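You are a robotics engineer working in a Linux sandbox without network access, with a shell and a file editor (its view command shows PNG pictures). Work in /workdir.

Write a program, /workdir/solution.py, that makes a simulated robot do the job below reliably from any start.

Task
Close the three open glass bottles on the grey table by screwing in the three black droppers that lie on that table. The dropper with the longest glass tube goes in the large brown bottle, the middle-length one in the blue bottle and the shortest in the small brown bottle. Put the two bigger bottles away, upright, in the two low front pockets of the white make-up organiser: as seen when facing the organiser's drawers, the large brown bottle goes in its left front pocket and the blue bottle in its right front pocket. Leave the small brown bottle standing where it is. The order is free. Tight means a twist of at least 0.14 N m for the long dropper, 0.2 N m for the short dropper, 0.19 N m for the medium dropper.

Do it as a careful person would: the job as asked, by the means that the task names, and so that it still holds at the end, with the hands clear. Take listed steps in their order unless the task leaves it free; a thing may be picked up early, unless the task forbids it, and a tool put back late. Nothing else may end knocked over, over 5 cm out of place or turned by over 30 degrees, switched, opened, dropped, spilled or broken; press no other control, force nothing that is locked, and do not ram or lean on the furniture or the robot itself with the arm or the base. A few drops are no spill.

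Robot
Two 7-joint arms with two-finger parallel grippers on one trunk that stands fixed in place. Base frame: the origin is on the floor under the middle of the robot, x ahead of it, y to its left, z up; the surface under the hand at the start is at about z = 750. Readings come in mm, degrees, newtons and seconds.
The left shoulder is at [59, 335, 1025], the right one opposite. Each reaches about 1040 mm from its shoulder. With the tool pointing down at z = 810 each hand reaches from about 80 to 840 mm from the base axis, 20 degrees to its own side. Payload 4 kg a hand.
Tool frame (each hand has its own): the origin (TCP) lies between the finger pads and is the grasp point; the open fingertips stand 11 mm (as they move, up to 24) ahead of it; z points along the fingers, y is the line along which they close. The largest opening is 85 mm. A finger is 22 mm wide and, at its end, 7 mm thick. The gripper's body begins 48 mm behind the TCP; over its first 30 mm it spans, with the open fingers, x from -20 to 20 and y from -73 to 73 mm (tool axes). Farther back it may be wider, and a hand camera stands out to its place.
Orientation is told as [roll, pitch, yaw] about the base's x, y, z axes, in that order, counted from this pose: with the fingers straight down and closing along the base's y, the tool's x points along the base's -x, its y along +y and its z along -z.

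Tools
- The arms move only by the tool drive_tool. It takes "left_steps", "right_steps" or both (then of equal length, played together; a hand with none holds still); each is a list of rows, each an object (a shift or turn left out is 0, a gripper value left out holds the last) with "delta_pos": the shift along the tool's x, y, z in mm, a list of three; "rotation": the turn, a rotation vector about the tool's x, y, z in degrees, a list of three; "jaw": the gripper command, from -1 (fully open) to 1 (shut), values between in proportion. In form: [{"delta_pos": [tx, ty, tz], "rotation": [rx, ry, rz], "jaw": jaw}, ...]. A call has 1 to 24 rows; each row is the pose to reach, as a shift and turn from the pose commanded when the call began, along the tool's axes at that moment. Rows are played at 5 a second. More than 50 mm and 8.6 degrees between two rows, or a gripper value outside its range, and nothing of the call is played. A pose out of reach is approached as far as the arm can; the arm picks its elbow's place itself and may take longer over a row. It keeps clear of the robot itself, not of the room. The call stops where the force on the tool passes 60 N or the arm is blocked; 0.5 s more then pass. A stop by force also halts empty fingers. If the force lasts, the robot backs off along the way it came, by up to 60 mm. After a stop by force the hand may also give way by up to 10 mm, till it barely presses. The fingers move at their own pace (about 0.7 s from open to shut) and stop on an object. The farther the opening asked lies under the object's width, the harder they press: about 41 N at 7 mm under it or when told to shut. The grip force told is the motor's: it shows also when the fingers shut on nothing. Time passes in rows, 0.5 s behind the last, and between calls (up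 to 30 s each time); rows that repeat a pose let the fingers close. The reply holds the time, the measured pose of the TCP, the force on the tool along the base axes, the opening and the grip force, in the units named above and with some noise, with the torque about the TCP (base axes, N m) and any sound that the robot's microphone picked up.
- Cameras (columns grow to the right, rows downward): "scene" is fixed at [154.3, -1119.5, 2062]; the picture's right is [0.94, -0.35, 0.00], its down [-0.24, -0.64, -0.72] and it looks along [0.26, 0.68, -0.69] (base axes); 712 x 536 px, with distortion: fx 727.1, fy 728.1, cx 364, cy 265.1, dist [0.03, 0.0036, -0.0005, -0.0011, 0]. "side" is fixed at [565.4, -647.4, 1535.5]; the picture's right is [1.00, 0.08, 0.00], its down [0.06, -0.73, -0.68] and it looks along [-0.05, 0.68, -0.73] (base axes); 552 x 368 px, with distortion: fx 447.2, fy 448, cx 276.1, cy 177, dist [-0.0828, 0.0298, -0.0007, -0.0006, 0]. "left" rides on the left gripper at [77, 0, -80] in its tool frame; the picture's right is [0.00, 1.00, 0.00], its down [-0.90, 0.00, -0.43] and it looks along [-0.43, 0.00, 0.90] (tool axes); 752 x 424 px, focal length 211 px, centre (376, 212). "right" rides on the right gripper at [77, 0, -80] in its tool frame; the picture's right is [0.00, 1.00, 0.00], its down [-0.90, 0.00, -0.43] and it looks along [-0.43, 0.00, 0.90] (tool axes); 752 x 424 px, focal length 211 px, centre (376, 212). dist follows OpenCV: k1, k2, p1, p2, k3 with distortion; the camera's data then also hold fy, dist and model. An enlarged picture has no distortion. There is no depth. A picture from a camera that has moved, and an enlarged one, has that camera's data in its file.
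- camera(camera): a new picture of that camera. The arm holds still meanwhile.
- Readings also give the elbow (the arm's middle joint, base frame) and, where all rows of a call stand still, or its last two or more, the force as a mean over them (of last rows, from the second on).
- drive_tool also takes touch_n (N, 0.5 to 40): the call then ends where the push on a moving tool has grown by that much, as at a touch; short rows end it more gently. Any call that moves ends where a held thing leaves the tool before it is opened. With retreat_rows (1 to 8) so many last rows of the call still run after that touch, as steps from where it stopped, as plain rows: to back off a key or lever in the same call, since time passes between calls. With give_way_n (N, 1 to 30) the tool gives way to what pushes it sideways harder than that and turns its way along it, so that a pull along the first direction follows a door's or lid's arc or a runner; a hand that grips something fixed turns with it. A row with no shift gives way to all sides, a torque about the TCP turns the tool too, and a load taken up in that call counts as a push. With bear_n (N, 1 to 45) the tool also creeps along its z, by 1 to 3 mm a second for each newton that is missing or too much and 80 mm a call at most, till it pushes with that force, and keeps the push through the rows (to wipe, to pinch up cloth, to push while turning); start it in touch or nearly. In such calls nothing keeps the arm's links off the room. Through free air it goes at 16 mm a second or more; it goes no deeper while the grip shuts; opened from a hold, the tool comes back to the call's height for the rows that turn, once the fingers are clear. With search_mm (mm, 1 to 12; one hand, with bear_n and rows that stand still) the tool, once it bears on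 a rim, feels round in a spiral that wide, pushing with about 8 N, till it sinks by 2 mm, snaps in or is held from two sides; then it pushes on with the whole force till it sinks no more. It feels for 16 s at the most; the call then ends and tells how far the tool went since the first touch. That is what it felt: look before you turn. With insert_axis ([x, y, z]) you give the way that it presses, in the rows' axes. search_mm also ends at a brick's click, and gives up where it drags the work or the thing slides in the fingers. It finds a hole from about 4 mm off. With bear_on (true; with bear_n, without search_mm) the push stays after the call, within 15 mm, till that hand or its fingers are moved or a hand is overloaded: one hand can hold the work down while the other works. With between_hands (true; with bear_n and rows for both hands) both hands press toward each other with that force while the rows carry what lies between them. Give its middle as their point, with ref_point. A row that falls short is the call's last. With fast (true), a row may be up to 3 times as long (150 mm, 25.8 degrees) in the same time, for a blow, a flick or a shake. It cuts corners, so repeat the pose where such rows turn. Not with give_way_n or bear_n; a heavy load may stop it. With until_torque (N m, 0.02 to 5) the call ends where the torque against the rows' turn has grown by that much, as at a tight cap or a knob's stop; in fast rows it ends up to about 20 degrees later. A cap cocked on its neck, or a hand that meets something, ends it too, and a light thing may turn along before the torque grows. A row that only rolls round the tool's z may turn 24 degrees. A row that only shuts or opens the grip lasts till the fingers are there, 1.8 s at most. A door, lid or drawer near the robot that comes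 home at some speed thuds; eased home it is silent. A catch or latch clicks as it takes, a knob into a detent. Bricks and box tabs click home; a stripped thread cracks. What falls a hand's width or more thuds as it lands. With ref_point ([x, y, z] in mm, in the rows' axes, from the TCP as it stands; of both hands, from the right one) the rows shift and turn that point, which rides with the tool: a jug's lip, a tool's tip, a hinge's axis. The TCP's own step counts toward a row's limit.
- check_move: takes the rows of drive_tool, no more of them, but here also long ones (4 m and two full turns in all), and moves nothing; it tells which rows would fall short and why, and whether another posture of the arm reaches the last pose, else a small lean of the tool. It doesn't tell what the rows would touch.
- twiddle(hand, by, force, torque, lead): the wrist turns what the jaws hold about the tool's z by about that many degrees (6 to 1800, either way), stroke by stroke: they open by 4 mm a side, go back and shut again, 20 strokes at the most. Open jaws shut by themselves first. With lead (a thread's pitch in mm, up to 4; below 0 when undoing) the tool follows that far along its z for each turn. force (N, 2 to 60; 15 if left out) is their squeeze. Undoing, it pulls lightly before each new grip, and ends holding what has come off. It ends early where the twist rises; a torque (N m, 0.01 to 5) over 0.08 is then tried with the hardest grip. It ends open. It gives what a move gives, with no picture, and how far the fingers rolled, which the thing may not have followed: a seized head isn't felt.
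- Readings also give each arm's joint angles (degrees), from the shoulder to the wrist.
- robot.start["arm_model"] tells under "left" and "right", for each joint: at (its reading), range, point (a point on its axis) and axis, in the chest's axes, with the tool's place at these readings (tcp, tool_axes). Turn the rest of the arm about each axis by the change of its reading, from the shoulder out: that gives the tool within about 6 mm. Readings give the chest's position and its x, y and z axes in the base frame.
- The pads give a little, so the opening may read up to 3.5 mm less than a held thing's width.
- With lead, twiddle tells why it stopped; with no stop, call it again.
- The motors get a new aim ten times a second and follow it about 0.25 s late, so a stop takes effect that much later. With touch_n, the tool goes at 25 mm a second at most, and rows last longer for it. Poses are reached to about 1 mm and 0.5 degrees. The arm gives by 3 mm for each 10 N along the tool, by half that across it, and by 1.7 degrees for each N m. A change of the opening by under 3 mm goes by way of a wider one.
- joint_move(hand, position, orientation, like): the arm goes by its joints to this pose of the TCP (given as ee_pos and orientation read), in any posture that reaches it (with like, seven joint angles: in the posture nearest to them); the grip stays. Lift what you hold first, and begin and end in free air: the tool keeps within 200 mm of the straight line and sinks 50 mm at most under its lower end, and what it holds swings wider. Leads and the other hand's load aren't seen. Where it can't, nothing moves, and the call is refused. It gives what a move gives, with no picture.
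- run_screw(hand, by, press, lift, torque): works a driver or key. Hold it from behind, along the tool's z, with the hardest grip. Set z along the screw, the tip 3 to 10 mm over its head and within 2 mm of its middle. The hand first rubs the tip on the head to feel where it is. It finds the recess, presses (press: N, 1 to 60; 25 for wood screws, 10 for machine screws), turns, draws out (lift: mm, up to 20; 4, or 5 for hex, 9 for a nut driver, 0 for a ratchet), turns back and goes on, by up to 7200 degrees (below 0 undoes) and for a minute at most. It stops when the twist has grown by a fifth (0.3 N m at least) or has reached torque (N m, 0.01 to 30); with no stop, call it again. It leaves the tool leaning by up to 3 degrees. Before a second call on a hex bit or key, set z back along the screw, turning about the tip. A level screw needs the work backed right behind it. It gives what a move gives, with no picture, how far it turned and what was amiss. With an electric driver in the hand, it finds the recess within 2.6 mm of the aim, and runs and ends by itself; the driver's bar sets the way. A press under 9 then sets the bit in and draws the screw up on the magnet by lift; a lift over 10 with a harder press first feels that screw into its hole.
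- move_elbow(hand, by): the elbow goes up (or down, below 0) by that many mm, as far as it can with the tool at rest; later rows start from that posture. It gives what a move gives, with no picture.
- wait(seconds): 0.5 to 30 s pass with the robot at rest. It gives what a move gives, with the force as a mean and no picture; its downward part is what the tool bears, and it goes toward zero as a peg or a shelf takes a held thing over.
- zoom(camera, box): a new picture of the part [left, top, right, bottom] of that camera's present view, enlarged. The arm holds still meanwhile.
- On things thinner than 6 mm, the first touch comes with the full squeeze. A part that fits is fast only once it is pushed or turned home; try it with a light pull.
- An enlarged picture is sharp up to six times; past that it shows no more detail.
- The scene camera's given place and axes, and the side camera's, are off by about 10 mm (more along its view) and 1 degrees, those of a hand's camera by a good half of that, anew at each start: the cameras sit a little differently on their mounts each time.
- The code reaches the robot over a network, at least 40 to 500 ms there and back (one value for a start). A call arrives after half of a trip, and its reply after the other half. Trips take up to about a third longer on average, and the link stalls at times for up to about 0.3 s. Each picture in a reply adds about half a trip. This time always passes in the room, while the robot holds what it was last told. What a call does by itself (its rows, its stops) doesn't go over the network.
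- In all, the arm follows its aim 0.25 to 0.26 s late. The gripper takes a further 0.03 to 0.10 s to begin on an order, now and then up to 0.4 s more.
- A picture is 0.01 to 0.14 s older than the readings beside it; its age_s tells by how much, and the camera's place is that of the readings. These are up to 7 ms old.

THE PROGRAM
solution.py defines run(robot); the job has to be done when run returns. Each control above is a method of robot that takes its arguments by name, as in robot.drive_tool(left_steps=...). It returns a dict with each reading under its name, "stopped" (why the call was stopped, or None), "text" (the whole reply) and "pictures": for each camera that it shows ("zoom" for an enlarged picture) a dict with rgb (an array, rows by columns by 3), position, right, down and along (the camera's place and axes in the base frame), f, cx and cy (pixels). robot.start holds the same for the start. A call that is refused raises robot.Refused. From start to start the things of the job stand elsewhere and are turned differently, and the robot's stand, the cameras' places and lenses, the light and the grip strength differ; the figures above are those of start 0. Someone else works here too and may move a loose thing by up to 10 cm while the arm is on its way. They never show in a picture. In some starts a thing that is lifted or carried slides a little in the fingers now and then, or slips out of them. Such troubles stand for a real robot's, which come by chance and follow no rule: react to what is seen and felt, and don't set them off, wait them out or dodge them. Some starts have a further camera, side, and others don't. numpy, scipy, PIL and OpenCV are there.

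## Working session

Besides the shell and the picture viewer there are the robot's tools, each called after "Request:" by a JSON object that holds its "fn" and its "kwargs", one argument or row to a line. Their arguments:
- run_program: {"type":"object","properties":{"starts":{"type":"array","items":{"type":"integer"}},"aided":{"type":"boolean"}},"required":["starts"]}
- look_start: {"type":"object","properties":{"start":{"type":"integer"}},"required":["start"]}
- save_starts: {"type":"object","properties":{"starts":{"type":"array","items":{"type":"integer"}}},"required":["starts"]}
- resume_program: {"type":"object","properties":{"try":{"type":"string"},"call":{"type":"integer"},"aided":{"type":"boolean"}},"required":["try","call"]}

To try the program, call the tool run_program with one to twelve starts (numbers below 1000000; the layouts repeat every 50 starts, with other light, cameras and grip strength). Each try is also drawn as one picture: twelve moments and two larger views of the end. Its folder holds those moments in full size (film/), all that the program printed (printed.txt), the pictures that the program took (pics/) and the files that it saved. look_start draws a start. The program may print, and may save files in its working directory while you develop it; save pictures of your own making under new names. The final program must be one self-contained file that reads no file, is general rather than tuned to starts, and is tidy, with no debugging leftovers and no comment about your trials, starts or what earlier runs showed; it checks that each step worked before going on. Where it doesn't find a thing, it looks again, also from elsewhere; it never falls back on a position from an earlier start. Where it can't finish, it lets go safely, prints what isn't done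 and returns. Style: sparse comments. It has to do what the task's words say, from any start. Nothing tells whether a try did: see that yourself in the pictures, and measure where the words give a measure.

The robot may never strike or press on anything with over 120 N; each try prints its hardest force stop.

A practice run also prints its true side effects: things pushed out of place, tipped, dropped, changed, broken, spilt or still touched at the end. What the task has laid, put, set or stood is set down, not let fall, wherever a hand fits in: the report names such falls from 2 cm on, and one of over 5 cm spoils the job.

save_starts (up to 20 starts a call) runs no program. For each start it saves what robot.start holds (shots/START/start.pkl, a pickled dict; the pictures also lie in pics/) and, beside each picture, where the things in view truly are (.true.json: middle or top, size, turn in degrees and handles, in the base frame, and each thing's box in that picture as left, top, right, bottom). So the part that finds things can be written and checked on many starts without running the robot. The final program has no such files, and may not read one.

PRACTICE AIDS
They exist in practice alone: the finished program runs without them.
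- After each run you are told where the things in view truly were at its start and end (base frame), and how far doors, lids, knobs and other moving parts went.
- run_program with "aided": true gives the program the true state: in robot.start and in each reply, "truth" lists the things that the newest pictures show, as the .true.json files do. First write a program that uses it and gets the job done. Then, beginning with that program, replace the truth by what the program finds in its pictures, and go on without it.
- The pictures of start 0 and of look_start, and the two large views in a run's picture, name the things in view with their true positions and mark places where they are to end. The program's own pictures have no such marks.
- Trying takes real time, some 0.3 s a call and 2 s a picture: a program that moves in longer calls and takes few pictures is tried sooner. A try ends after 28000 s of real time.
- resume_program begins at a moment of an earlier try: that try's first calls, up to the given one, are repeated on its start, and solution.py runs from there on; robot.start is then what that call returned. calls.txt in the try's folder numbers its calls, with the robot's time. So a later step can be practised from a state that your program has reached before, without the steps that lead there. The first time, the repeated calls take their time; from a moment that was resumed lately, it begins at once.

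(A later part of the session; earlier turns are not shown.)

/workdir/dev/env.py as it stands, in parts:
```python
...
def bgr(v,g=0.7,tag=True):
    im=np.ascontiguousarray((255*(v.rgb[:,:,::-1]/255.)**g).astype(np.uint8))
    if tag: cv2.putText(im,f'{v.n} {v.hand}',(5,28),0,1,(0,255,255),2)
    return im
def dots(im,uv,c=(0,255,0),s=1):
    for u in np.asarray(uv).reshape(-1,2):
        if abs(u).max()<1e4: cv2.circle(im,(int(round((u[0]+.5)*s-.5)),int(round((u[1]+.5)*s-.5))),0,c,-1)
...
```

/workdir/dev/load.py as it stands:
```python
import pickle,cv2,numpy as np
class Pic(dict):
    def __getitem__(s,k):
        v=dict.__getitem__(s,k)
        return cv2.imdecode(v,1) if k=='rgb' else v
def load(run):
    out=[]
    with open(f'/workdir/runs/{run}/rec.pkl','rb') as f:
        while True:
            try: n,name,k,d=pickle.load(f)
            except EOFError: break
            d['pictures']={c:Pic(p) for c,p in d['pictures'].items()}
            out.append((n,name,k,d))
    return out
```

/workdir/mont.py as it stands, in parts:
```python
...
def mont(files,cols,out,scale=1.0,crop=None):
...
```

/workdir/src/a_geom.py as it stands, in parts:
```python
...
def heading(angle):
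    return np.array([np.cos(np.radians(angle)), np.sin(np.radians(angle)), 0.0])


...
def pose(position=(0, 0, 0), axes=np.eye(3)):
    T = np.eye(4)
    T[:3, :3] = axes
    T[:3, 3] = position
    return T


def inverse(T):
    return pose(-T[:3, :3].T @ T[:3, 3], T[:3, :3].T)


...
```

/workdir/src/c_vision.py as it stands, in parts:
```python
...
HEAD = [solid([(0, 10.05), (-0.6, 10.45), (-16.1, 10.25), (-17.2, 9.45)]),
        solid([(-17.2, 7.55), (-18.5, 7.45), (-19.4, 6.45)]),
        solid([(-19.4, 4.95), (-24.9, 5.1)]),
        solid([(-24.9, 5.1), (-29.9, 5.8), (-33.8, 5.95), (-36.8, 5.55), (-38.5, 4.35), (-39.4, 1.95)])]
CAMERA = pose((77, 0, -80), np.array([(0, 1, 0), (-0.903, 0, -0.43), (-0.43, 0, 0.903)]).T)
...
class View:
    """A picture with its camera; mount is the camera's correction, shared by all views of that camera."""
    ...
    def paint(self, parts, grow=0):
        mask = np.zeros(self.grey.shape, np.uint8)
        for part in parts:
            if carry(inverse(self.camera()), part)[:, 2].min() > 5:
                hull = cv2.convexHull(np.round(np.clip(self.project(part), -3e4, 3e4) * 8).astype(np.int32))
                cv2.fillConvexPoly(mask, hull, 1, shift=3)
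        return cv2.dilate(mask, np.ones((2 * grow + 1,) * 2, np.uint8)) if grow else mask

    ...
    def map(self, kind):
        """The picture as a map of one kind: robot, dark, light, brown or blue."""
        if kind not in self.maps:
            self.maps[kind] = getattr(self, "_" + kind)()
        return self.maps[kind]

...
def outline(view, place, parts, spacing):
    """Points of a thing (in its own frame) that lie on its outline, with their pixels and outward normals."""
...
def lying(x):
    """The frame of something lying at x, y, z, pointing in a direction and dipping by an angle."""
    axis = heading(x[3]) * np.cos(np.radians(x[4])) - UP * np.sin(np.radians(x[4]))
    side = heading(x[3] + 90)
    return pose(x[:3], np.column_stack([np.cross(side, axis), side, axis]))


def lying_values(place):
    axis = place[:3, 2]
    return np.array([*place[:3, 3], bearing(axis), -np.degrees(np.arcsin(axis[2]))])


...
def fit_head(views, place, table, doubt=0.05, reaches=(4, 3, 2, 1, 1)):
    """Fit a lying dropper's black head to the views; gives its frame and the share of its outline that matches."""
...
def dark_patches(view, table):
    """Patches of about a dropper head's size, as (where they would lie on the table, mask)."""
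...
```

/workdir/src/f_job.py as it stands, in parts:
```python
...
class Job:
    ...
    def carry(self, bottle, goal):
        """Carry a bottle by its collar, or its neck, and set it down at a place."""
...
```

View /workdir/v/a.png

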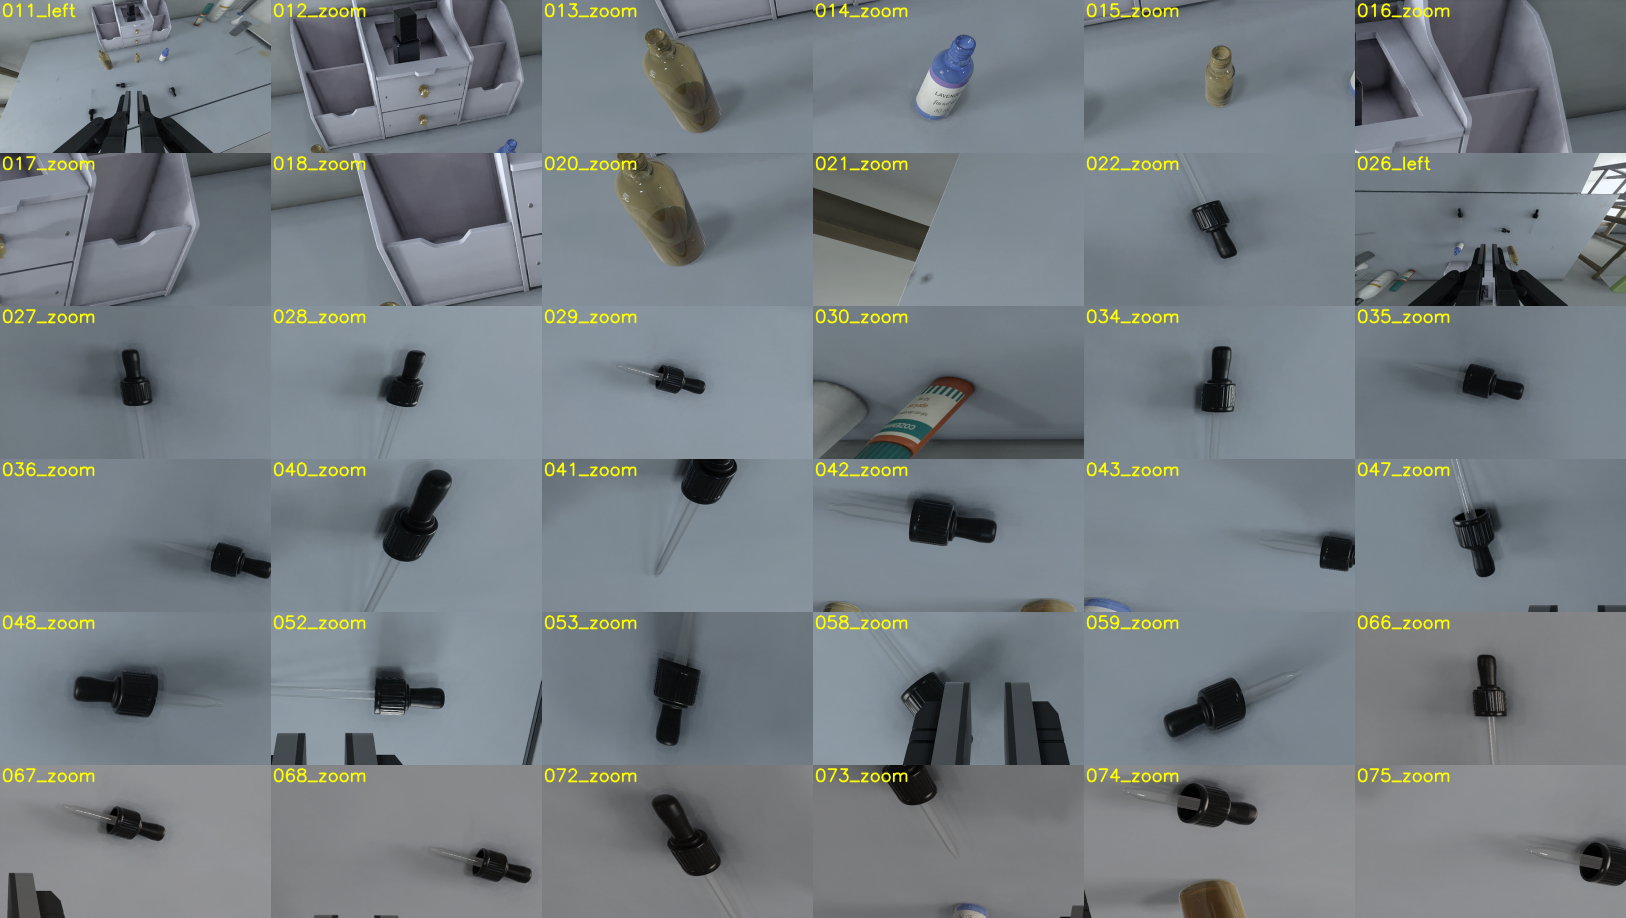

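```bash
cd /workdir && cat runs/032_start39/pics/034_zoom.json; cat > dev/t28.py <<'E'
exec(open('/workdir/dev/env.py').read())
import json
def pview(f,opening=10):
    j=json.load(open(f[:-4]+'.json')); j=j.get('camera',j) if isinstance(j.get('camera'),dict) else j
    p=dict(j); p['rgb']=cv2.imread(f)[:,:,::-1]
    axes=np.column_stack([p[k] for k in('right','down','along')]); cam=pose(p['position'],Rotation.from_matrix(axes).as_matrix())
    return View(p,np.zeros(6),'left',cam@inverse(CAMERA),opening,[])
if __name__=='__main__':
  ims=[]
  for n in (22,28,34,40,47,52,66,72):
    v=pview(f'/workdir/runs/032_start39/pics/{n:03d}_zoom.png'); v.n=n; im=bgr(v); P=list(dark_patches(v,750)); o=[]
    for middle,patch in P:
        best=(0,None)
        for d in range(0,360,15):
            place=lying([*(middle+15.5*heading(d)),d,0]); model=v.paint([carry(place,p) for p in HEAD])>0
            best=max(best,((model&patch).sum()/(model|patch).sum(),place),key=lambda b:b[0])
        pl,m=fit_head([v],best[1],750,3.0); o.append((round(best[0],2),round(m,2),lying_values(pl)))
        dots(im,outline(v,pl,HEAD,2)[1])
    print(n,len(P),o)
    d=cv2.cvtColor((v.map('dark')*255).astype(np.uint8),cv2.COLOR_GRAY2BGR)
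    for _,patch in P: d[patch,2]=255; d[patch,0]//=2
    ims+=[im[:,180:580],d[:,180:580]]
  mont(ims,4,'v/a.png',0.9)
E
python dev/t28.py
```

```text
{"position": [509.8, 140.2, 1073.5], "right": [0.0008, 1.0, 0.0023], "down": [0.9636, -0.0015, 0.2674], "along": [0.2674, 0.002, -0.9636], "f": 1258.7, "cx": 92.3, "cy": 585.2, "age_s": 0.043}22 1 [(np.float64(0.6), np.float64(0.51), array([ 510.28, -130.4 ,  759.84,   -5.34,    0.77]))]
28 1 [(np.float64(0.8), np.float64(0.86), array([520.68, 205.37, 771.35,  -0.68,   4.02]))]
34 1 [(np.float64(0.72), np.float64(0.42), array([521.94, 200.37, 771.98, -10.88,  -0.16]))]
40 1 [(np.float64(0.76), np.float64(0.95), array([512.63, 206.48, 771.13,  -0.14,   5.56]))]
47 1 [(np.float64(0.74), np.float64(0.34), array([512.49, 212.57, 758.19, -12.61,   2.5 ]))]
52 1 [(np.float64(0.82), np.float64(0.53), array([522.87, 209.48, 774.07,  -0.87,   2.8 ]))]
66 1 [(np.float64(0.5), np.float64(0.26), array([ 509.48, -137.79,  749.13,  -12.82,    0.32]))]
72 1 [(np.float64(0.77), np.float64(0.97), array([ 518.39, -129.21,  747.99,   -0.73,    0.38]))]
```

View /workdir/v/a.png

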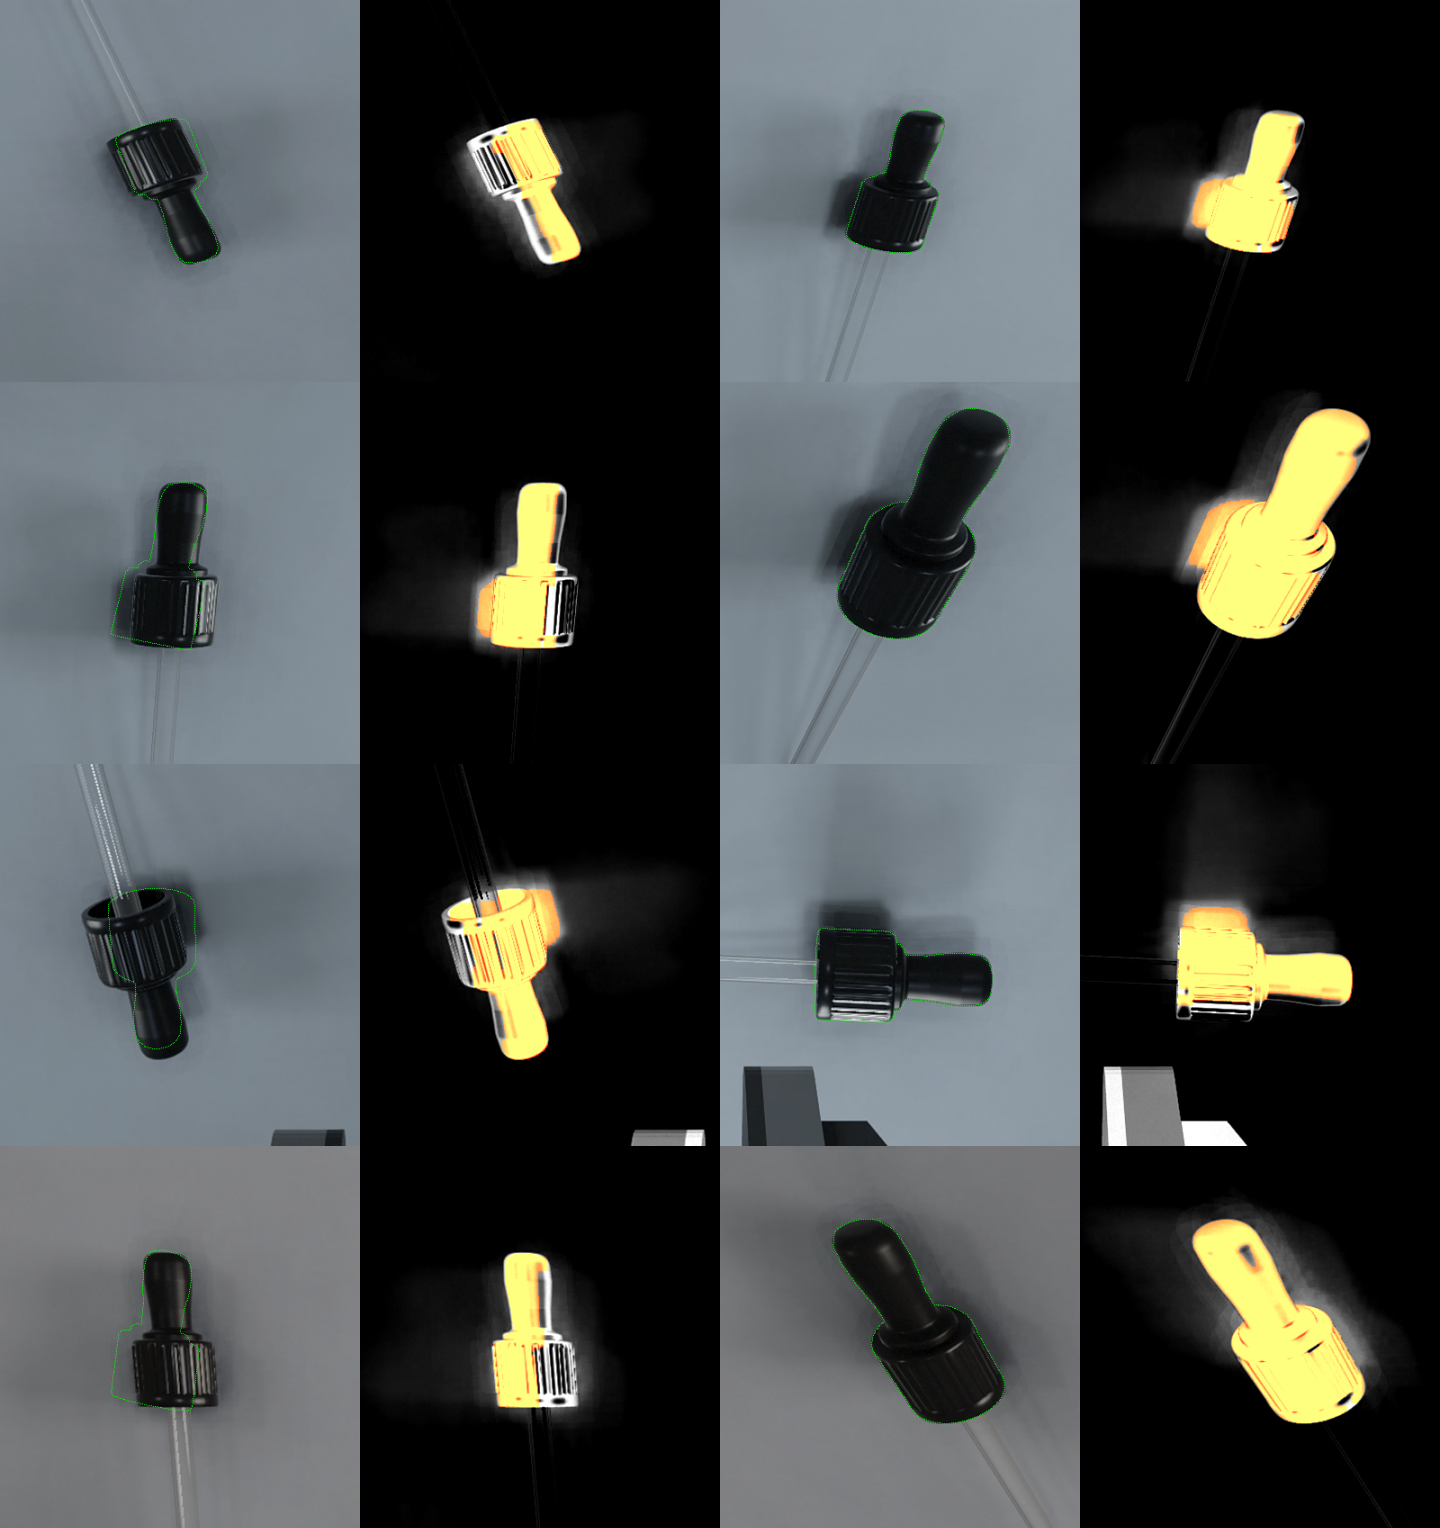

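```bash
cd /workdir && md5sum solution.py dev/final_v1.py && wc -l src/*.py solution.py && cat dev/t28.py && cat src/d_find.py
```

```text
2e0bc7bb080cc13912ec3456249fd3ff  solution.py
2e0bc7bb080cc13912ec3456249fd3ff  dev/final_v1.py
   200 src/a_geom.py
   351 src/b_world.py
   375 src/c_vision.py
   114 src/d_find.py
   261 src/d_look.py
   226 src/e_plan.py
   488 src/f_job.py
  1997 solution.py
  4012 total
exec(open('/workdir/dev/env.py').read())
import json
def pview(f,opening=10):
    j=json.load(open(f[:-4]+'.json')); j=j.get('camera',j) if isinstance(j.get('camera'),dict) else j
    p=dict(j); p['rgb']=cv2.imread(f)[:,:,::-1]
    axes=np.column_stack([p[k] for k in('right','down','along')]); cam=pose(p['position'],Rotation.from_matrix(axes).as_matrix())
    return View(p,np.zeros(6),'left',cam@inverse(CAMERA),opening,[])
if __name__=='__main__':
  ims=[]
  for n in (22,28,34,40,47,52,66,72):
    v=pview(f'/workdir/runs/032_start39/pics/{n:03d}_zoom.png'); v.n=n; im=bgr(v); P=list(dark_patches(v,750)); o=[]
    for middle,patch in P:
        best=(0,None)
        for d in range(0,360,15):
            place=lying([*(middle+15.5*heading(d)),d,0]); model=v.paint([carry(place,p) for p in HEAD])>0
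            best=max(best,((model&patch).sum()/(model|patch).sum(),place),key=lambda b:b[0])
        pl,m=fit_head([v],best[1],750,3.0); o.append((round(best[0],2),round(m,2),lying_values(pl)))
        dots(im,outline(v,pl,HEAD,2)[1])
    print(n,len(P),o)
    d=cv2.cvtColor((v.map('dark')*255).astype(np.uint8),cv2.COLOR_GRAY2BGR)
    for _,patch in P: d[patch,2]=255; d[patch,0]//=2
    ims+=[im[:,180:580],d[:,180:580]]
  mont(ims,4,'v/a.png',0.9)


# ---------------------------------------------------------------- bottles and organiser

def glass(bottle):
    """The convex parts of a bottle's outline."""
    r, top, base = bottle.radius - 0.5, bottle.height, bottle.height - 19
    dome = [(bottle.shoulder + u * (base - bottle.shoulder), 9 + (r - 9) * np.sqrt(1 - u * u))
            for u in (0, 0.4, 0.7, 0.9, 1)]
    return [solid([(0, r - 2), (2.5, r)] + dome), solid([(base - 1, 9.7), (top - 15, 9.7)]),
            solid([(top - 15, 7.7), (top - 0.8, 7.7), (top - 0.3, 7.2)]), solid([(top - 9, 8.4), (top - 3.5, 8.4)])]


def level_grid(reach, step):
    line = np.arange(-reach, reach + step / 2, step)
    return np.array([(x, y, 0.0) for x in line for y in line])


def contrast(view, place, parts, kind, shifts, hidden=None):
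    """For each shift of a thing, how much stronger the map is just inside its outline than just outside."""
    scale = view.scale(place[:3, 3])
    points, _, normal = outline(view, place, parts, 3 * scale)
    out = normal @ view.camera()[:3, :2].T * max(2.2, 1.5 / scale)
    points = carry(place, points) + np.asarray(shifts, float)[:, None]
    inner, outer = view.project(points - out), view.project(points + out)
    covered = view.map("robot") if hidden is None else view.map("robot") | hidden
    seen = view.inside(inner) & view.inside(outer) & (sample(covered, inner) == 0)
    step = sample(view.map(kind), inner) - sample(view.map(kind), outer)
    return (step * seen).sum(1) / np.maximum(seen.sum(1), 0.6 * seen.shape[1] + 1)


def blobs(view, kind, level, least, most):
    """Where the coloured patches of a fitting area (mm2) would be at this height."""
    count, _, stats, middles = cv2.connectedComponentsWithStats((view.map(kind) > 0.4).astype(np.uint8))
    for k in range(1, count):
        middle = view.on_level(middles[k], level)
        scale = view.scale(middle)
        if on_table(middle) and scale > 0.25 and least < stats[k, 4] / scale ** 2 < most:
            yield middle, max(stats[k, 2:4]) / scale


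def find_bottles(view, bottle, table, hidden=None):
    """Places where the bottle may stand in this view, as (contrast, frame), the likeliest first."""
    found = []
    for middle, size in blobs(view, bottle.colour, table + 0.6 * bottle.height, 120, 9000):
        place = pose((middle[0], middle[1], table))
        for reach, step in ((min(20 + size / 2, 90), 3.0), (3, 1.0)):
            shifts = level_grid(reach, step)
            scores = contrast(view, place, glass(bottle), bottle.colour, shifts, hidden)
            place = shifted(place, shifts[scores.argmax()])
        found.append((scores.max(), place))
    return sorted((f for f in found if f[0] > 0.2), key=lambda f: -f[0])


def fit_bottle(views, bottle, place, hidden=None, reaches=(4, 2, 1, 1)):
    """Fit a standing bottle to the views; gives its frame and the contrast of its outline."""
    parts = glass(bottle)

    def misfit(y):
        return np.concatenate([t.misfit(shifted(place, (*y[:2], 0)), swell=y[2] * t.scale) for t in traces])

    for reach in reaches:
        traces = [Trace(v, place, parts, bottle.colour, reach, hidden, 0.04) for v in views]
        x = robust_fit(misfit, np.zeros(3), lambda y: y / (10, 10, 0.05), reach)
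        place = shifted(place, (*x[:2], 0))
    return place, min(contrast(v, place, parts, bottle.colour, [(0, 0, 0)], hidden)[0] for v in views)


def fit_cap(view, bottle, place):
    """Fit a closed bottle by its dropper's head; gives its frame and the contrast of the head's outline."""
    shifts = level_grid(14, 2.0)
    place = shifted(place, shifts[contrast(view, bottle.collar(place), HEAD, "dark", shifts).argmax()])
    for reach in (3, 1.5, 1):
        trace = Trace(view, bottle.collar(place), HEAD, "dark", reach)
        x = robust_fit(lambda y: trace.misfit(bottle.collar(shifted(place, (*y, 0)))),
                       np.zeros(2), lambda y: y / 5, reach)
        place = shifted(place, (*x, 0))
    return place, contrast(view, bottle.collar(place), HEAD, "dark", [(0, 0, 0)])[0] * min(1.0, trace.seen / 0.8)


# The organiser's knobs and its plainest edges, in its own frame.
KNOBS = [solid([(z - 7, 4), (z - 3, 7.5), (z + 3, 7.5), (z + 7, 4)]) + (x, 1.7, 0)
         for z in (34.5, 91.5) for x in (-13, -5)]
WIRES = np.array([((22.5, -50, 123), (22.5, 50, 123)), ((22.5, 50, 123), (157, 50, 123)),
                  ((22.5, -50, 123), (157, -50, 123)), ((0, -73, 60.3), (0, 73, 60.3)),
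                  ((0, 75.5, 5), (0, 75.5, 118)), ((0, -75, 5), (0, -75, 118)),
                  ((86, 88, 96), (86, 183, 96)), ((86, -88, 96), (86, -183, 96))], float)


def find_knobs(view, table):
    """Where the organiser's two brass knobs fit best, as (contrast, the organiser's frame facing the robot)."""
    best = (0.0, None)
    for middle, _ in blobs(view, "brown", table + 91.5, 60, 900):
        place, shifts = pose((middle[0] + 9, middle[1] - 1.7, table)), level_grid(10, 1.0)
        lower, upper = (np.maximum(contrast(view, place, KNOBS[k:k + 2], "brown", shifts), 0.05) for k in (0, 2))
        scores = np.sqrt(lower * upper)
        best = max(best, (scores.max(), shifted(place, shifts[scores.argmax()])), key=lambda b: b[0])
    return best


def fit_organiser(view, place):
    """Fit the organiser's edges, starting from its knobs; gives its frame and the share of the edges that shows."""
    light = cv2.GaussianBlur(view.map("light"), (0, 0), 1.0)
    slope = np.hypot(cv2.Sobel(light, cv2.CV_32F, 1, 0), cv2.Sobel(light, cv2.CV_32F, 0, 1)) / 8
    edges = cv2.GaussianBlur(np.clip(slope / 0.05, 0, 1), (0, 0), 1.2) * (view.map("robot") == 0)
    points = np.concatenate([np.linspace(a, b, 16) for a, b in WIRES])
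    for angles, shifts in ((np.arange(-40, 40.1, 1.0), level_grid(6, 1.5)),
                           (np.arange(-1, 1.1, 0.25), level_grid(1.5, 0.5))):
        options = [swung(place, carry(place, (-9, 1.7, 0)), a * UP) for a in angles]
        pixels = view.project(np.array([carry(T, points) for T in options])[:, None] + shifts[:, None])
        scores = (sample(edges, pixels) * view.inside(pixels)).mean(2)
        k, j = np.unravel_index(scores.argmax(), scores.shape)
        place = shifted(options[k], shifts[j])
    return place, scores.max()
```

```bash
cd /workdir && cat src/c_vision.py
```

```text
# ---------------------------------------------------------------- pictures and outlines

def solid(profile):
    """Points on a convex body of revolution round z, from (z, radius) pairs."""
    a = np.arange(40) * np.pi / 20
    return np.vstack([np.column_stack([r * np.cos(a), r * np.sin(a), np.full(40, float(z))]) for z, r in profile])


def box_corners(low, high):
    return np.array(list(itertools.product(*zip(low, high))), float)


# A dropper's black head, from the collar to the bulb.
HEAD = [solid([(0, 10.05), (-0.6, 10.45), (-16.1, 10.25), (-17.2, 9.45)]),
        solid([(-17.2, 7.55), (-18.5, 7.45), (-19.4, 6.45)]),
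        solid([(-19.4, 4.95), (-24.9, 5.1)]),
        solid([(-24.9, 5.1), (-29.9, 5.8), (-33.8, 5.95), (-36.8, 5.55), (-38.5, 4.35), (-39.4, 1.95)])]
CAMERA = pose((77, 0, -80), np.array([(0, 1, 0), (-0.903, 0, -0.43), (-0.43, 0, 0.903)]).T)
COLLAR_RADIUS = 11.0


class View:
    """A picture with its camera; mount is the camera's correction, shared by all views of that camera."""

    def __init__(self, picture, mount, hand, tool, opening, others):
        self.rgb = np.asarray(picture["rgb"], np.float32)
        self.grey = self.rgb.mean(2)
        axes = np.column_stack([picture[k] for k in ("right", "down", "along")])
        self.given = pose(carry(tool, CAMERA[:3, 3]), Rotation.from_matrix(axes).as_matrix())
        self.f, self.centre = float(picture["f"]), np.array([picture["cx"], picture["cy"]], float) - 0.5
        self.mount, self.hand, self.tool, self.opening, self.others = mount, hand, tool, opening, others
        self.maps = {}

    def camera(self, mount=None):
        mount = self.mount if mount is None else mount
        return self.given @ pose(mount[:3], turn(mount[3:6]))

    def project(self, points, mount=None):
        p = carry(inverse(self.camera(mount)), points)
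        return self.centre + self.f * p[..., :2] / np.maximum(p[..., 2:], 1.0)

    def rays(self, pixels):
        xy = (np.asarray(pixels, float) - self.centre) / self.f
        return np.concatenate([xy, np.ones_like(xy[..., :1])], -1) @ self.camera()[:3, :3].T

    def on_level(self, pixels, z):
        eye, rays = self.camera()[:3, 3], self.rays(pixels)
        return eye + rays * (z - eye[2]) / np.minimum(rays[..., 2:], -1e-3)

    def scale(self, point):
        """Pixels to a millimetre at a point."""
        return self.f / max(carry(inverse(self.camera()), point)[2], 1.0)

    def inside(self, pixels, border=2):
        size = np.array(self.grey.shape[::-1])
        return ((pixels >= border) & (pixels <= size - 1 - border)).all(-1)

    def paint(self, parts, grow=0):
        mask = np.zeros(self.grey.shape, np.uint8)
        for part in parts:
            if carry(inverse(self.camera()), part)[:, 2].min() > 5:
                hull = cv2.convexHull(np.round(np.clip(self.project(part), -3e4, 3e4) * 8).astype(np.int32))
                cv2.fillConvexPoly(mask, hull, 1, shift=3)
        return cv2.dilate(mask, np.ones((2 * grow + 1,) * 2, np.uint8)) if grow else mask

    def paint_balls(self, balls):
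        ring = solid([(0, 1)])[::3] @ self.camera()[:3, :3].T
        return self.paint([ball[:3] + ball[3] * ring for ball in balls])

    def map(self, kind):
        """The picture as a map of one kind: robot, dark, light, brown or blue."""
        if kind not in self.maps:
            self.maps[kind] = getattr(self, "_" + kind)()
        return self.maps[kind]

    def _robot(self):
        """Where the robot itself may stand in the picture."""
        tip, half = finger_reach(self.opening), self.opening / 2
        parts = [box_corners((-20, -42, -75), (20, 42, -47))]
        for s in (-1, 1):
            parts += [box_corners((-12, s * (half - 1), tip - 40), (12, s * (half + 15), tip + 1)),
                      np.vstack([box_corners((-19, s * (half - 1), tip - 55), (19, s * (half + 33), tip - 40)),
                                 box_corners((-19, s * 8, -78), (19, s * 76, -68))])]
        return self.paint([carry(self.tool, p) for p in parts], grow=int(self.f / 40)) | self.paint_balls(self.others)

    def _dark(self):
        """0 on the table, 1 on what is black."""
        size = int(np.clip(self.f / 3, 30, 400))
        small = cv2.resize(self.grey, None, fx=16 / size, fy=16 / size, interpolation=cv2.INTER_AREA)
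        ground = cv2.morphologyEx(small, cv2.MORPH_CLOSE, np.ones((13, 13), np.uint8))
        ground = cv2.resize(cv2.blur(ground, (3, 3)), self.grey.shape[::-1])
        share = self.grey / np.maximum(ground, 20)
        return np.clip(-np.log(share + 0.12) / 1.5, 0, 1)

    def _light(self):
        return np.log(self.grey + 12)

    def tint(self, weights):
        tint = np.log(self.rgb + 12) @ np.array(weights, np.float32)
        return np.clip((tint - np.median(tint) - 0.06) / 0.5, 0, 1)

    def _brown(self):
        return self.tint((1, 0, -1))

    def _blue(self):
        return self.tint((-0.5, -0.5, 1))


def on_table(point):
    return 200 < point[0] < 1100 and abs(point[1]) < 650


def sample(image, pixels):
    pixels = np.asarray(pixels, np.float32)
    return ndimage.map_coordinates(image, [pixels[..., 1], pixels[..., 0]], order=1, mode="nearest")


def outline(view, place, parts, spacing):
    """Points of a thing (in its own frame) that lie on its outline, with their pixels and outward normals."""
    hulls = []
    for part in parts:
        uv = view.project(carry(place, part))
        order = cv2.convexHull(uv.astype(np.float32), returnPoints=False).ravel()
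        edge = np.roll(uv[order], -1, 0) - uv[order]
        length = np.linalg.norm(edge, axis=1) + 1e-9
        hulls.append((uv[order], part[order], edge, length, edge[:, ::-1] * (1, -1) / length[:, None]))
    found = []
    for k, (uv, points, edge, length, normal) in enumerate(hulls):
        ends = np.cumsum(length)
        along = np.arange(spacing / 2, ends[-1], spacing)
        i = np.searchsorted(ends, along)
        part = 1 - ((ends[i] - along) / length[i])[:, None]
        at = uv[i] + part * edge[i]
        keep = np.ones(len(i), bool)
        for j, (corners, _, _, _, sides) in enumerate(hulls):
            if j != k:
                keep &= (((at + spacing / 2 * normal[i])[:, None] - corners) * sides).sum(2).max(1) > spacing / 4
        found.append((points[i] + part * (np.roll(points, -1, 0)[i] - points[i]), at, normal[i], keep))
    points, at, normal, keep = (np.concatenate(column) for column in zip(*found))
    return points[keep], at[keep], normal[keep]


def find_edges(view, image, at, normal, reach, least, hidden=None):
    """Along each normal, the nearest strong fall of the image: its offset, and whether there is one."""
    steps = np.arange(-reach - 1, reach + 1.01, 0.5)
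    line = sample(image, at[:, None] + steps[:, None] * normal[:, None])
    fall = -ndimage.gaussian_filter1d(line, 1.6, axis=1, order=1, mode="nearest") * 2
    k = 1 + (fall * (1 - 0.4 * (steps / (reach + 1)) ** 2))[:, 1:-1].argmax(1)
    a, b, c = (fall[np.arange(len(k)), k + d] for d in (-1, 0, 1))
    offset = steps[k] + 0.25 * np.clip((a - c) / np.minimum(a - 2 * b + c, -1e-9), -2, 2)
    seen = view.inside(at, 3) & (sample(view.map("robot"), at) == 0)
    if hidden is not None:
        seen &= sample(hidden, at) == 0
    return offset, seen & (b > least) & (b >= a) & (b >= c), seen


class Trace:
    """The edges found along the outline of a thing in one view."""

    def __init__(self, view, place, parts, kind, reach, hidden=None, least=0.06):
        scale = view.scale(place[:3, 3])
        points, at, normal = outline(view, place, parts, max(1.5, scale))
        offset, good, seen = find_edges(view, view.map(kind), at, normal, max(1.5, reach * scale), least, hidden)
        self.view, self.points, self.normal = view, points[good], normal[good]
        self.edges = (at + offset[:, None] * normal)[good]
        self.scale, self.spread = scale, 0.25 + 0.06 * scale
        self.seen = seen.mean() if len(seen) else 0.0
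        self.match = (good & (np.abs(offset) < 0.7 + 0.3 * scale)).sum() / max(seen.sum(), 1)

    def misfit(self, place, mount=None, swell=0.0):
        apart = self.view.project(carry(place, self.points), mount) - self.edges
        return ((apart * self.normal).sum(1) + swell) / self.spread


def robust_fit(misfit, x, prior, softness=1.0):
    """Least squares that gives little weight to stray edges; prior holds the rows that always count."""
    x = np.array(x, float)
    for _ in range(4):
        r, p = misfit(x), prior(x)
        weight = np.concatenate([1 / np.sqrt(1 + (r / softness) ** 2), np.ones(len(p))])
        both = np.concatenate([r, p])
        J = np.column_stack([(np.concatenate([misfit(y), prior(y)]) - both) / 1e-2 for y in x + np.eye(len(x)) * 1e-2])
        x -= np.linalg.lstsq(J * weight[:, None], both * weight, rcond=None)[0]
    return x


# ---------------------------------------------------------------- droppers

def lying(x):
    """The frame of something lying at x, y, z, pointing in a direction and dipping by an angle."""
    axis = heading(x[3]) * np.cos(np.radians(x[4])) - UP * np.sin(np.radians(x[4]))
    side = heading(x[3] + 90)
    return pose(x[:3], np.column_stack([np.cross(side, axis), side, axis]))


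def lying_values(place):
    axis = place[:3, 2]
    return np.array([*place[:3, 3], bearing(axis), -np.degrees(np.arcsin(axis[2]))])


def resting(x, table, doubt=0.05):
    """How far a dropper's values are from lying on the table."""
    return np.array([(x[2] - table - COLLAR_RADIUS) / doubt, (x[4] - 1.0) / 1.0])


def fit_head(views, place, table, doubt=0.05, reaches=(4, 3, 2, 1, 1)):
    """Fit a lying dropper's black head to the views; gives its frame and the share of its outline that matches."""
    x = lying_values(place)
    for reach in reaches:
        traces = [Trace(v, lying(x), HEAD, "dark", reach) for v in views]
        start = x.copy()
        x = robust_fit(lambda y: np.concatenate([t.misfit(lying(y)) for t in traces]), x,
                       lambda y: np.concatenate([resting(y, table, doubt), (y - start) / 20]), reach)
    traces = [Trace(v, lying(x), HEAD, "dark", 1) for v in views]
    return lying(x), min(t.match * min(1.0, t.seen / 0.75) for t in traces)


def dark_patches(view, table):
    """Patches of about a dropper head's size, as (where they would lie on the table, mask)."""
    mask = cv2.morphologyEx((view.map("dark") > 0.6).astype(np.uint8), cv2.MORPH_CLOSE, np.ones((3, 3), np.uint8))
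    thin = max(3, int(view.f / 100))
    mask = cv2.morphologyEx(mask, cv2.MORPH_OPEN, np.ones((thin, thin), np.uint8))
    count, labels, stats, middles = cv2.connectedComponentsWithStats(mask)
    for k in range(1, count):
        middle = view.on_level(middles[k], table + COLLAR_RADIUS)
        scale = view.scale(middle)
        if on_table(middle) and scale > 0.35 and 200 < stats[k, 4] / scale ** 2 < 1600:
            if max(stats[k, 2:4]) < 90 * scale and view.map("robot")[labels == k].mean() < 0.6:
                yield middle, labels == k


def find_heads(view, table, doubt=0.05):
    """The frames of the dropper heads that lie on the table in an enlarged view."""
    heads = []
    for middle, patch in dark_patches(view, table):
        best = (0.5, None)
        for direction in range(0, 360, 15):
            place = lying([*(middle + 15.5 * heading(direction)), direction, 0])
            model = view.paint([carry(place, p) for p in HEAD]) > 0
            best = max(best, ((model & patch).sum() / (model | patch).sum(), place), key=lambda b: b[0])
        if best[1] is not None:
            place, match = fit_head([view], best[1], table, doubt)
            if match > 0.55:
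                heads.append(place)
    return heads


def calibrate(views, sightings, table):
    """Fit the mounts of the hand cameras and the table's height to the heads seen from many sides.

    sightings holds, for each head, its frame in each view that shows it. Gives the table's height,
    the frames of the heads and, for each view, the share of the outline that matches.
    """
    mounts = {v.hand: v.mount for v in views}
    hands = list(mounts)
    first = 6 * len(hands) + 2
    x = np.concatenate([mounts[h] for h in hands] + [[table, 0.0]]
                       + [lying_values(next(iter(s.values()))) for s in sightings])
    pairs = [(k, v) for k, s in enumerate(sightings) for v in s]

    def head(y, k):
        return y[first + 5 * k:first + 5 * k + 5]

    def misfit(y):
        places = [lying(head(y, k)) for k in range(len(sightings))]
        return np.concatenate([t.misfit(places[k], y[6 * hands.index(v.hand):][:6], y[first - 1])
                               for (k, v), t in zip(pairs, traces)])

    def prior(y):
        rows = [y[6 * i:6 * i + 6] / (5, 5, 9, 0.55, 0.55, 0.55) for i in range(len(hands))]
        rows += [[(y[first - 2] - table) / 3, y[first - 1] / 0.2]]
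        return np.concatenate(rows + [resting(head(y, k), y[first - 2]) for k in range(len(sightings))])

    traces = [Trace(v, sightings[k][v], HEAD, "dark", 1) for k, v in pairs]
    for softness in (100, 10, 3, 1, 1):
        x = robust_fit(misfit, x, prior, softness)
        for i, h in enumerate(hands):
            mounts[h][:] = x[6 * i:6 * i + 6]
        if softness < 10:
            traces = [Trace(v, lying(head(x, k)), HEAD, "dark", 1.5) for k, v in pairs]
    return x[first - 2], [lying(head(x, k)) for k in range(len(sightings))], {t.view: t.match for t in traces}


def less_backdrop(view, backdrop):
    """A view's light, less that of another view from the same place."""
    fine = [np.clip(cv2.GaussianBlur(light, (0, 0), 1) - cv2.GaussianBlur(light, (0, 0), 3), -0.05, 0.05)
            for light in (view.map("light"), backdrop.map("light"))]
    shift = np.zeros(2)
    for _ in range(8):
        moved = ndimage.shift(fine[1], shift, order=1)
        rest, slopes = (fine[0] - moved).ravel(), np.array(np.gradient(moved)).reshape(2, -1)
        weighted = slopes / (1 + (rest / 0.02) ** 2)
        shift -= np.clip(np.linalg.solve(weighted @ slopes.T + 1e-6 * np.eye(2), weighted @ rest), -1, 1)
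    return view.map("light") - ndimage.shift(backdrop.map("light"), shift, order=1, mode="nearest")


def tube_marks(view, light, place, along, reach):
    """How much the view looks like a glass tube at each distance along a dropper and each offset across it.

    A tube shows as fine lines at both its walls and none just outside. Also gives the offsets, and their direction.
    """
    axis = carry(place, along[:, None] * UP)
    side = unit(np.cross(place[:3, 2], axis.mean(0) - view.camera()[:3, 3]))
    offsets = np.arange(-8 * (reach + 6), 8 * (reach + 6) + 1) / 8
    pixels = view.project(axis[:, None] + offsets[:, None] * side)
    strip = ndimage.uniform_filter1d(sample(light, pixels), 7, axis=0)
    lines = np.minimum(np.abs(strip - ndimage.gaussian_filter1d(strip, 4, axis=1)), 0.05) * view.inside(pixels)
    across = np.arange(-48, 49) / 8

    def band(low, high):
        kernel = (across >= low) & (across <= high)
        return ndimage.correlate1d(lines, kernel / kernel.sum(), axis=1)[:, 48:-48]

    walls = np.minimum(band(-3.1, -2.1), band(2.1, 3.1))
    return (walls + band(-3.1, 3.1)) / 2 - (band(-5.5, -3.9) + band(3.9, 5.5)) / 2, offsets[48:-48], side


def straight_lines(marks, firsts, slopes):
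    """The marks along straight lines, as (first offset, slope, distance); all counted in samples."""
    rows = np.arange(len(marks))
    columns = np.round(firsts[:, None, None] + slopes[:, None] * rows).astype(int)
    return marks[rows, np.clip(columns, 0, marks.shape[1] - 1)]


def tube_length(views, place):
    """The length of a lying dropper's tube: where the marks end that surely show along its first stretch."""
    along, shown = np.arange(5, 112, 0.5), 0.0
    for view in views:
        marks, offsets, _ = tube_marks(view, view.map("light"), place, along, 12)
        tried = straight_lines(marks, np.flatnonzero(np.abs(offsets) <= 0.75), np.arange(-0.4, 0.401, 0.01))
        tried = tried.reshape(-1, len(along))
        shown = shown + tried[np.cumsum(tried - 0.001, axis=1)[:, 50:].max(1).argmax()]
    return along[np.cumsum(shown - 0.35 * np.median(shown[:40])).argmax()]


def fit_tube(views, tools, backdrop, grip, tube):
    """Where a dropper that hangs in another hand's view lies in its tool, from its glass tube.

    Gives that frame, and how strongly the tube shows.
    """
    x, lights = np.zeros(4), [less_backdrop(view, backdrop) for view in views]

    def frame(y):
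        return grip @ pose((y[0], y[1], 0), turn((y[2], y[3], 0)))

    for reach in (16, 3, 2):
        planes, strengths = [], []
        for view, light, tool in zip(views, lights, tools):
            place = tool @ frame(x)
            along = np.arange(6, tube + 14, 0.5)
            pixels = view.project(carry(place, along[:, None] * UP))
            covered = (sample(cv2.blur(light, (9, 9)), pixels) < -0.3) & (along < min(30, tube - 20))
            along = along[view.inside(pixels, 4) & (along > along[covered].max(initial=0) + 2)]
            sure = int((along < tube - 8).sum())
            if sure < 18:
                return grip, 0.0
            marks, offsets, side = tube_marks(view, light, place, along, reach)
            firsts, slopes = np.arange(len(offsets)), np.arange(-reach, reach + 0.1, 0.125) * 8 / max(sure, 80)
            scores = ndimage.gaussian_filter(straight_lines(marks[:sure], firsts, slopes).mean(2), 1.5)
            strays = (offsets[:, None] / 16) ** 2 + ((offsets[:, None] + slopes * sure / 8) / 20) ** 2
            i, j = np.unravel_index((scores * np.exp(-strays)).argmax(), scores.shape)
            a, b = (carry(place, along[k] * UP) + (offsets[i] + slopes[j] * k / 8) * side for k in (0, sure))
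            eye = view.camera()[:3, 3]
            planes.append((tool, eye, unit(np.cross(a - eye, b - eye)), along[[0, sure]]))
            strengths.append(scores[i, j])

        def misfit(y):
            apart = [(carry(tool @ frame(y), at[:, None] * UP) - eye) @ normal / 0.15
                     for tool, eye, normal, at in planes]
            return np.concatenate(apart + [y / (2.0, 2.0, 6.0, 6.0), [carry(frame(y), (0, 0, -6))[1] / 0.3]])

        x = least_squares(misfit, x).x
    return frame(x), min(strengths)
```

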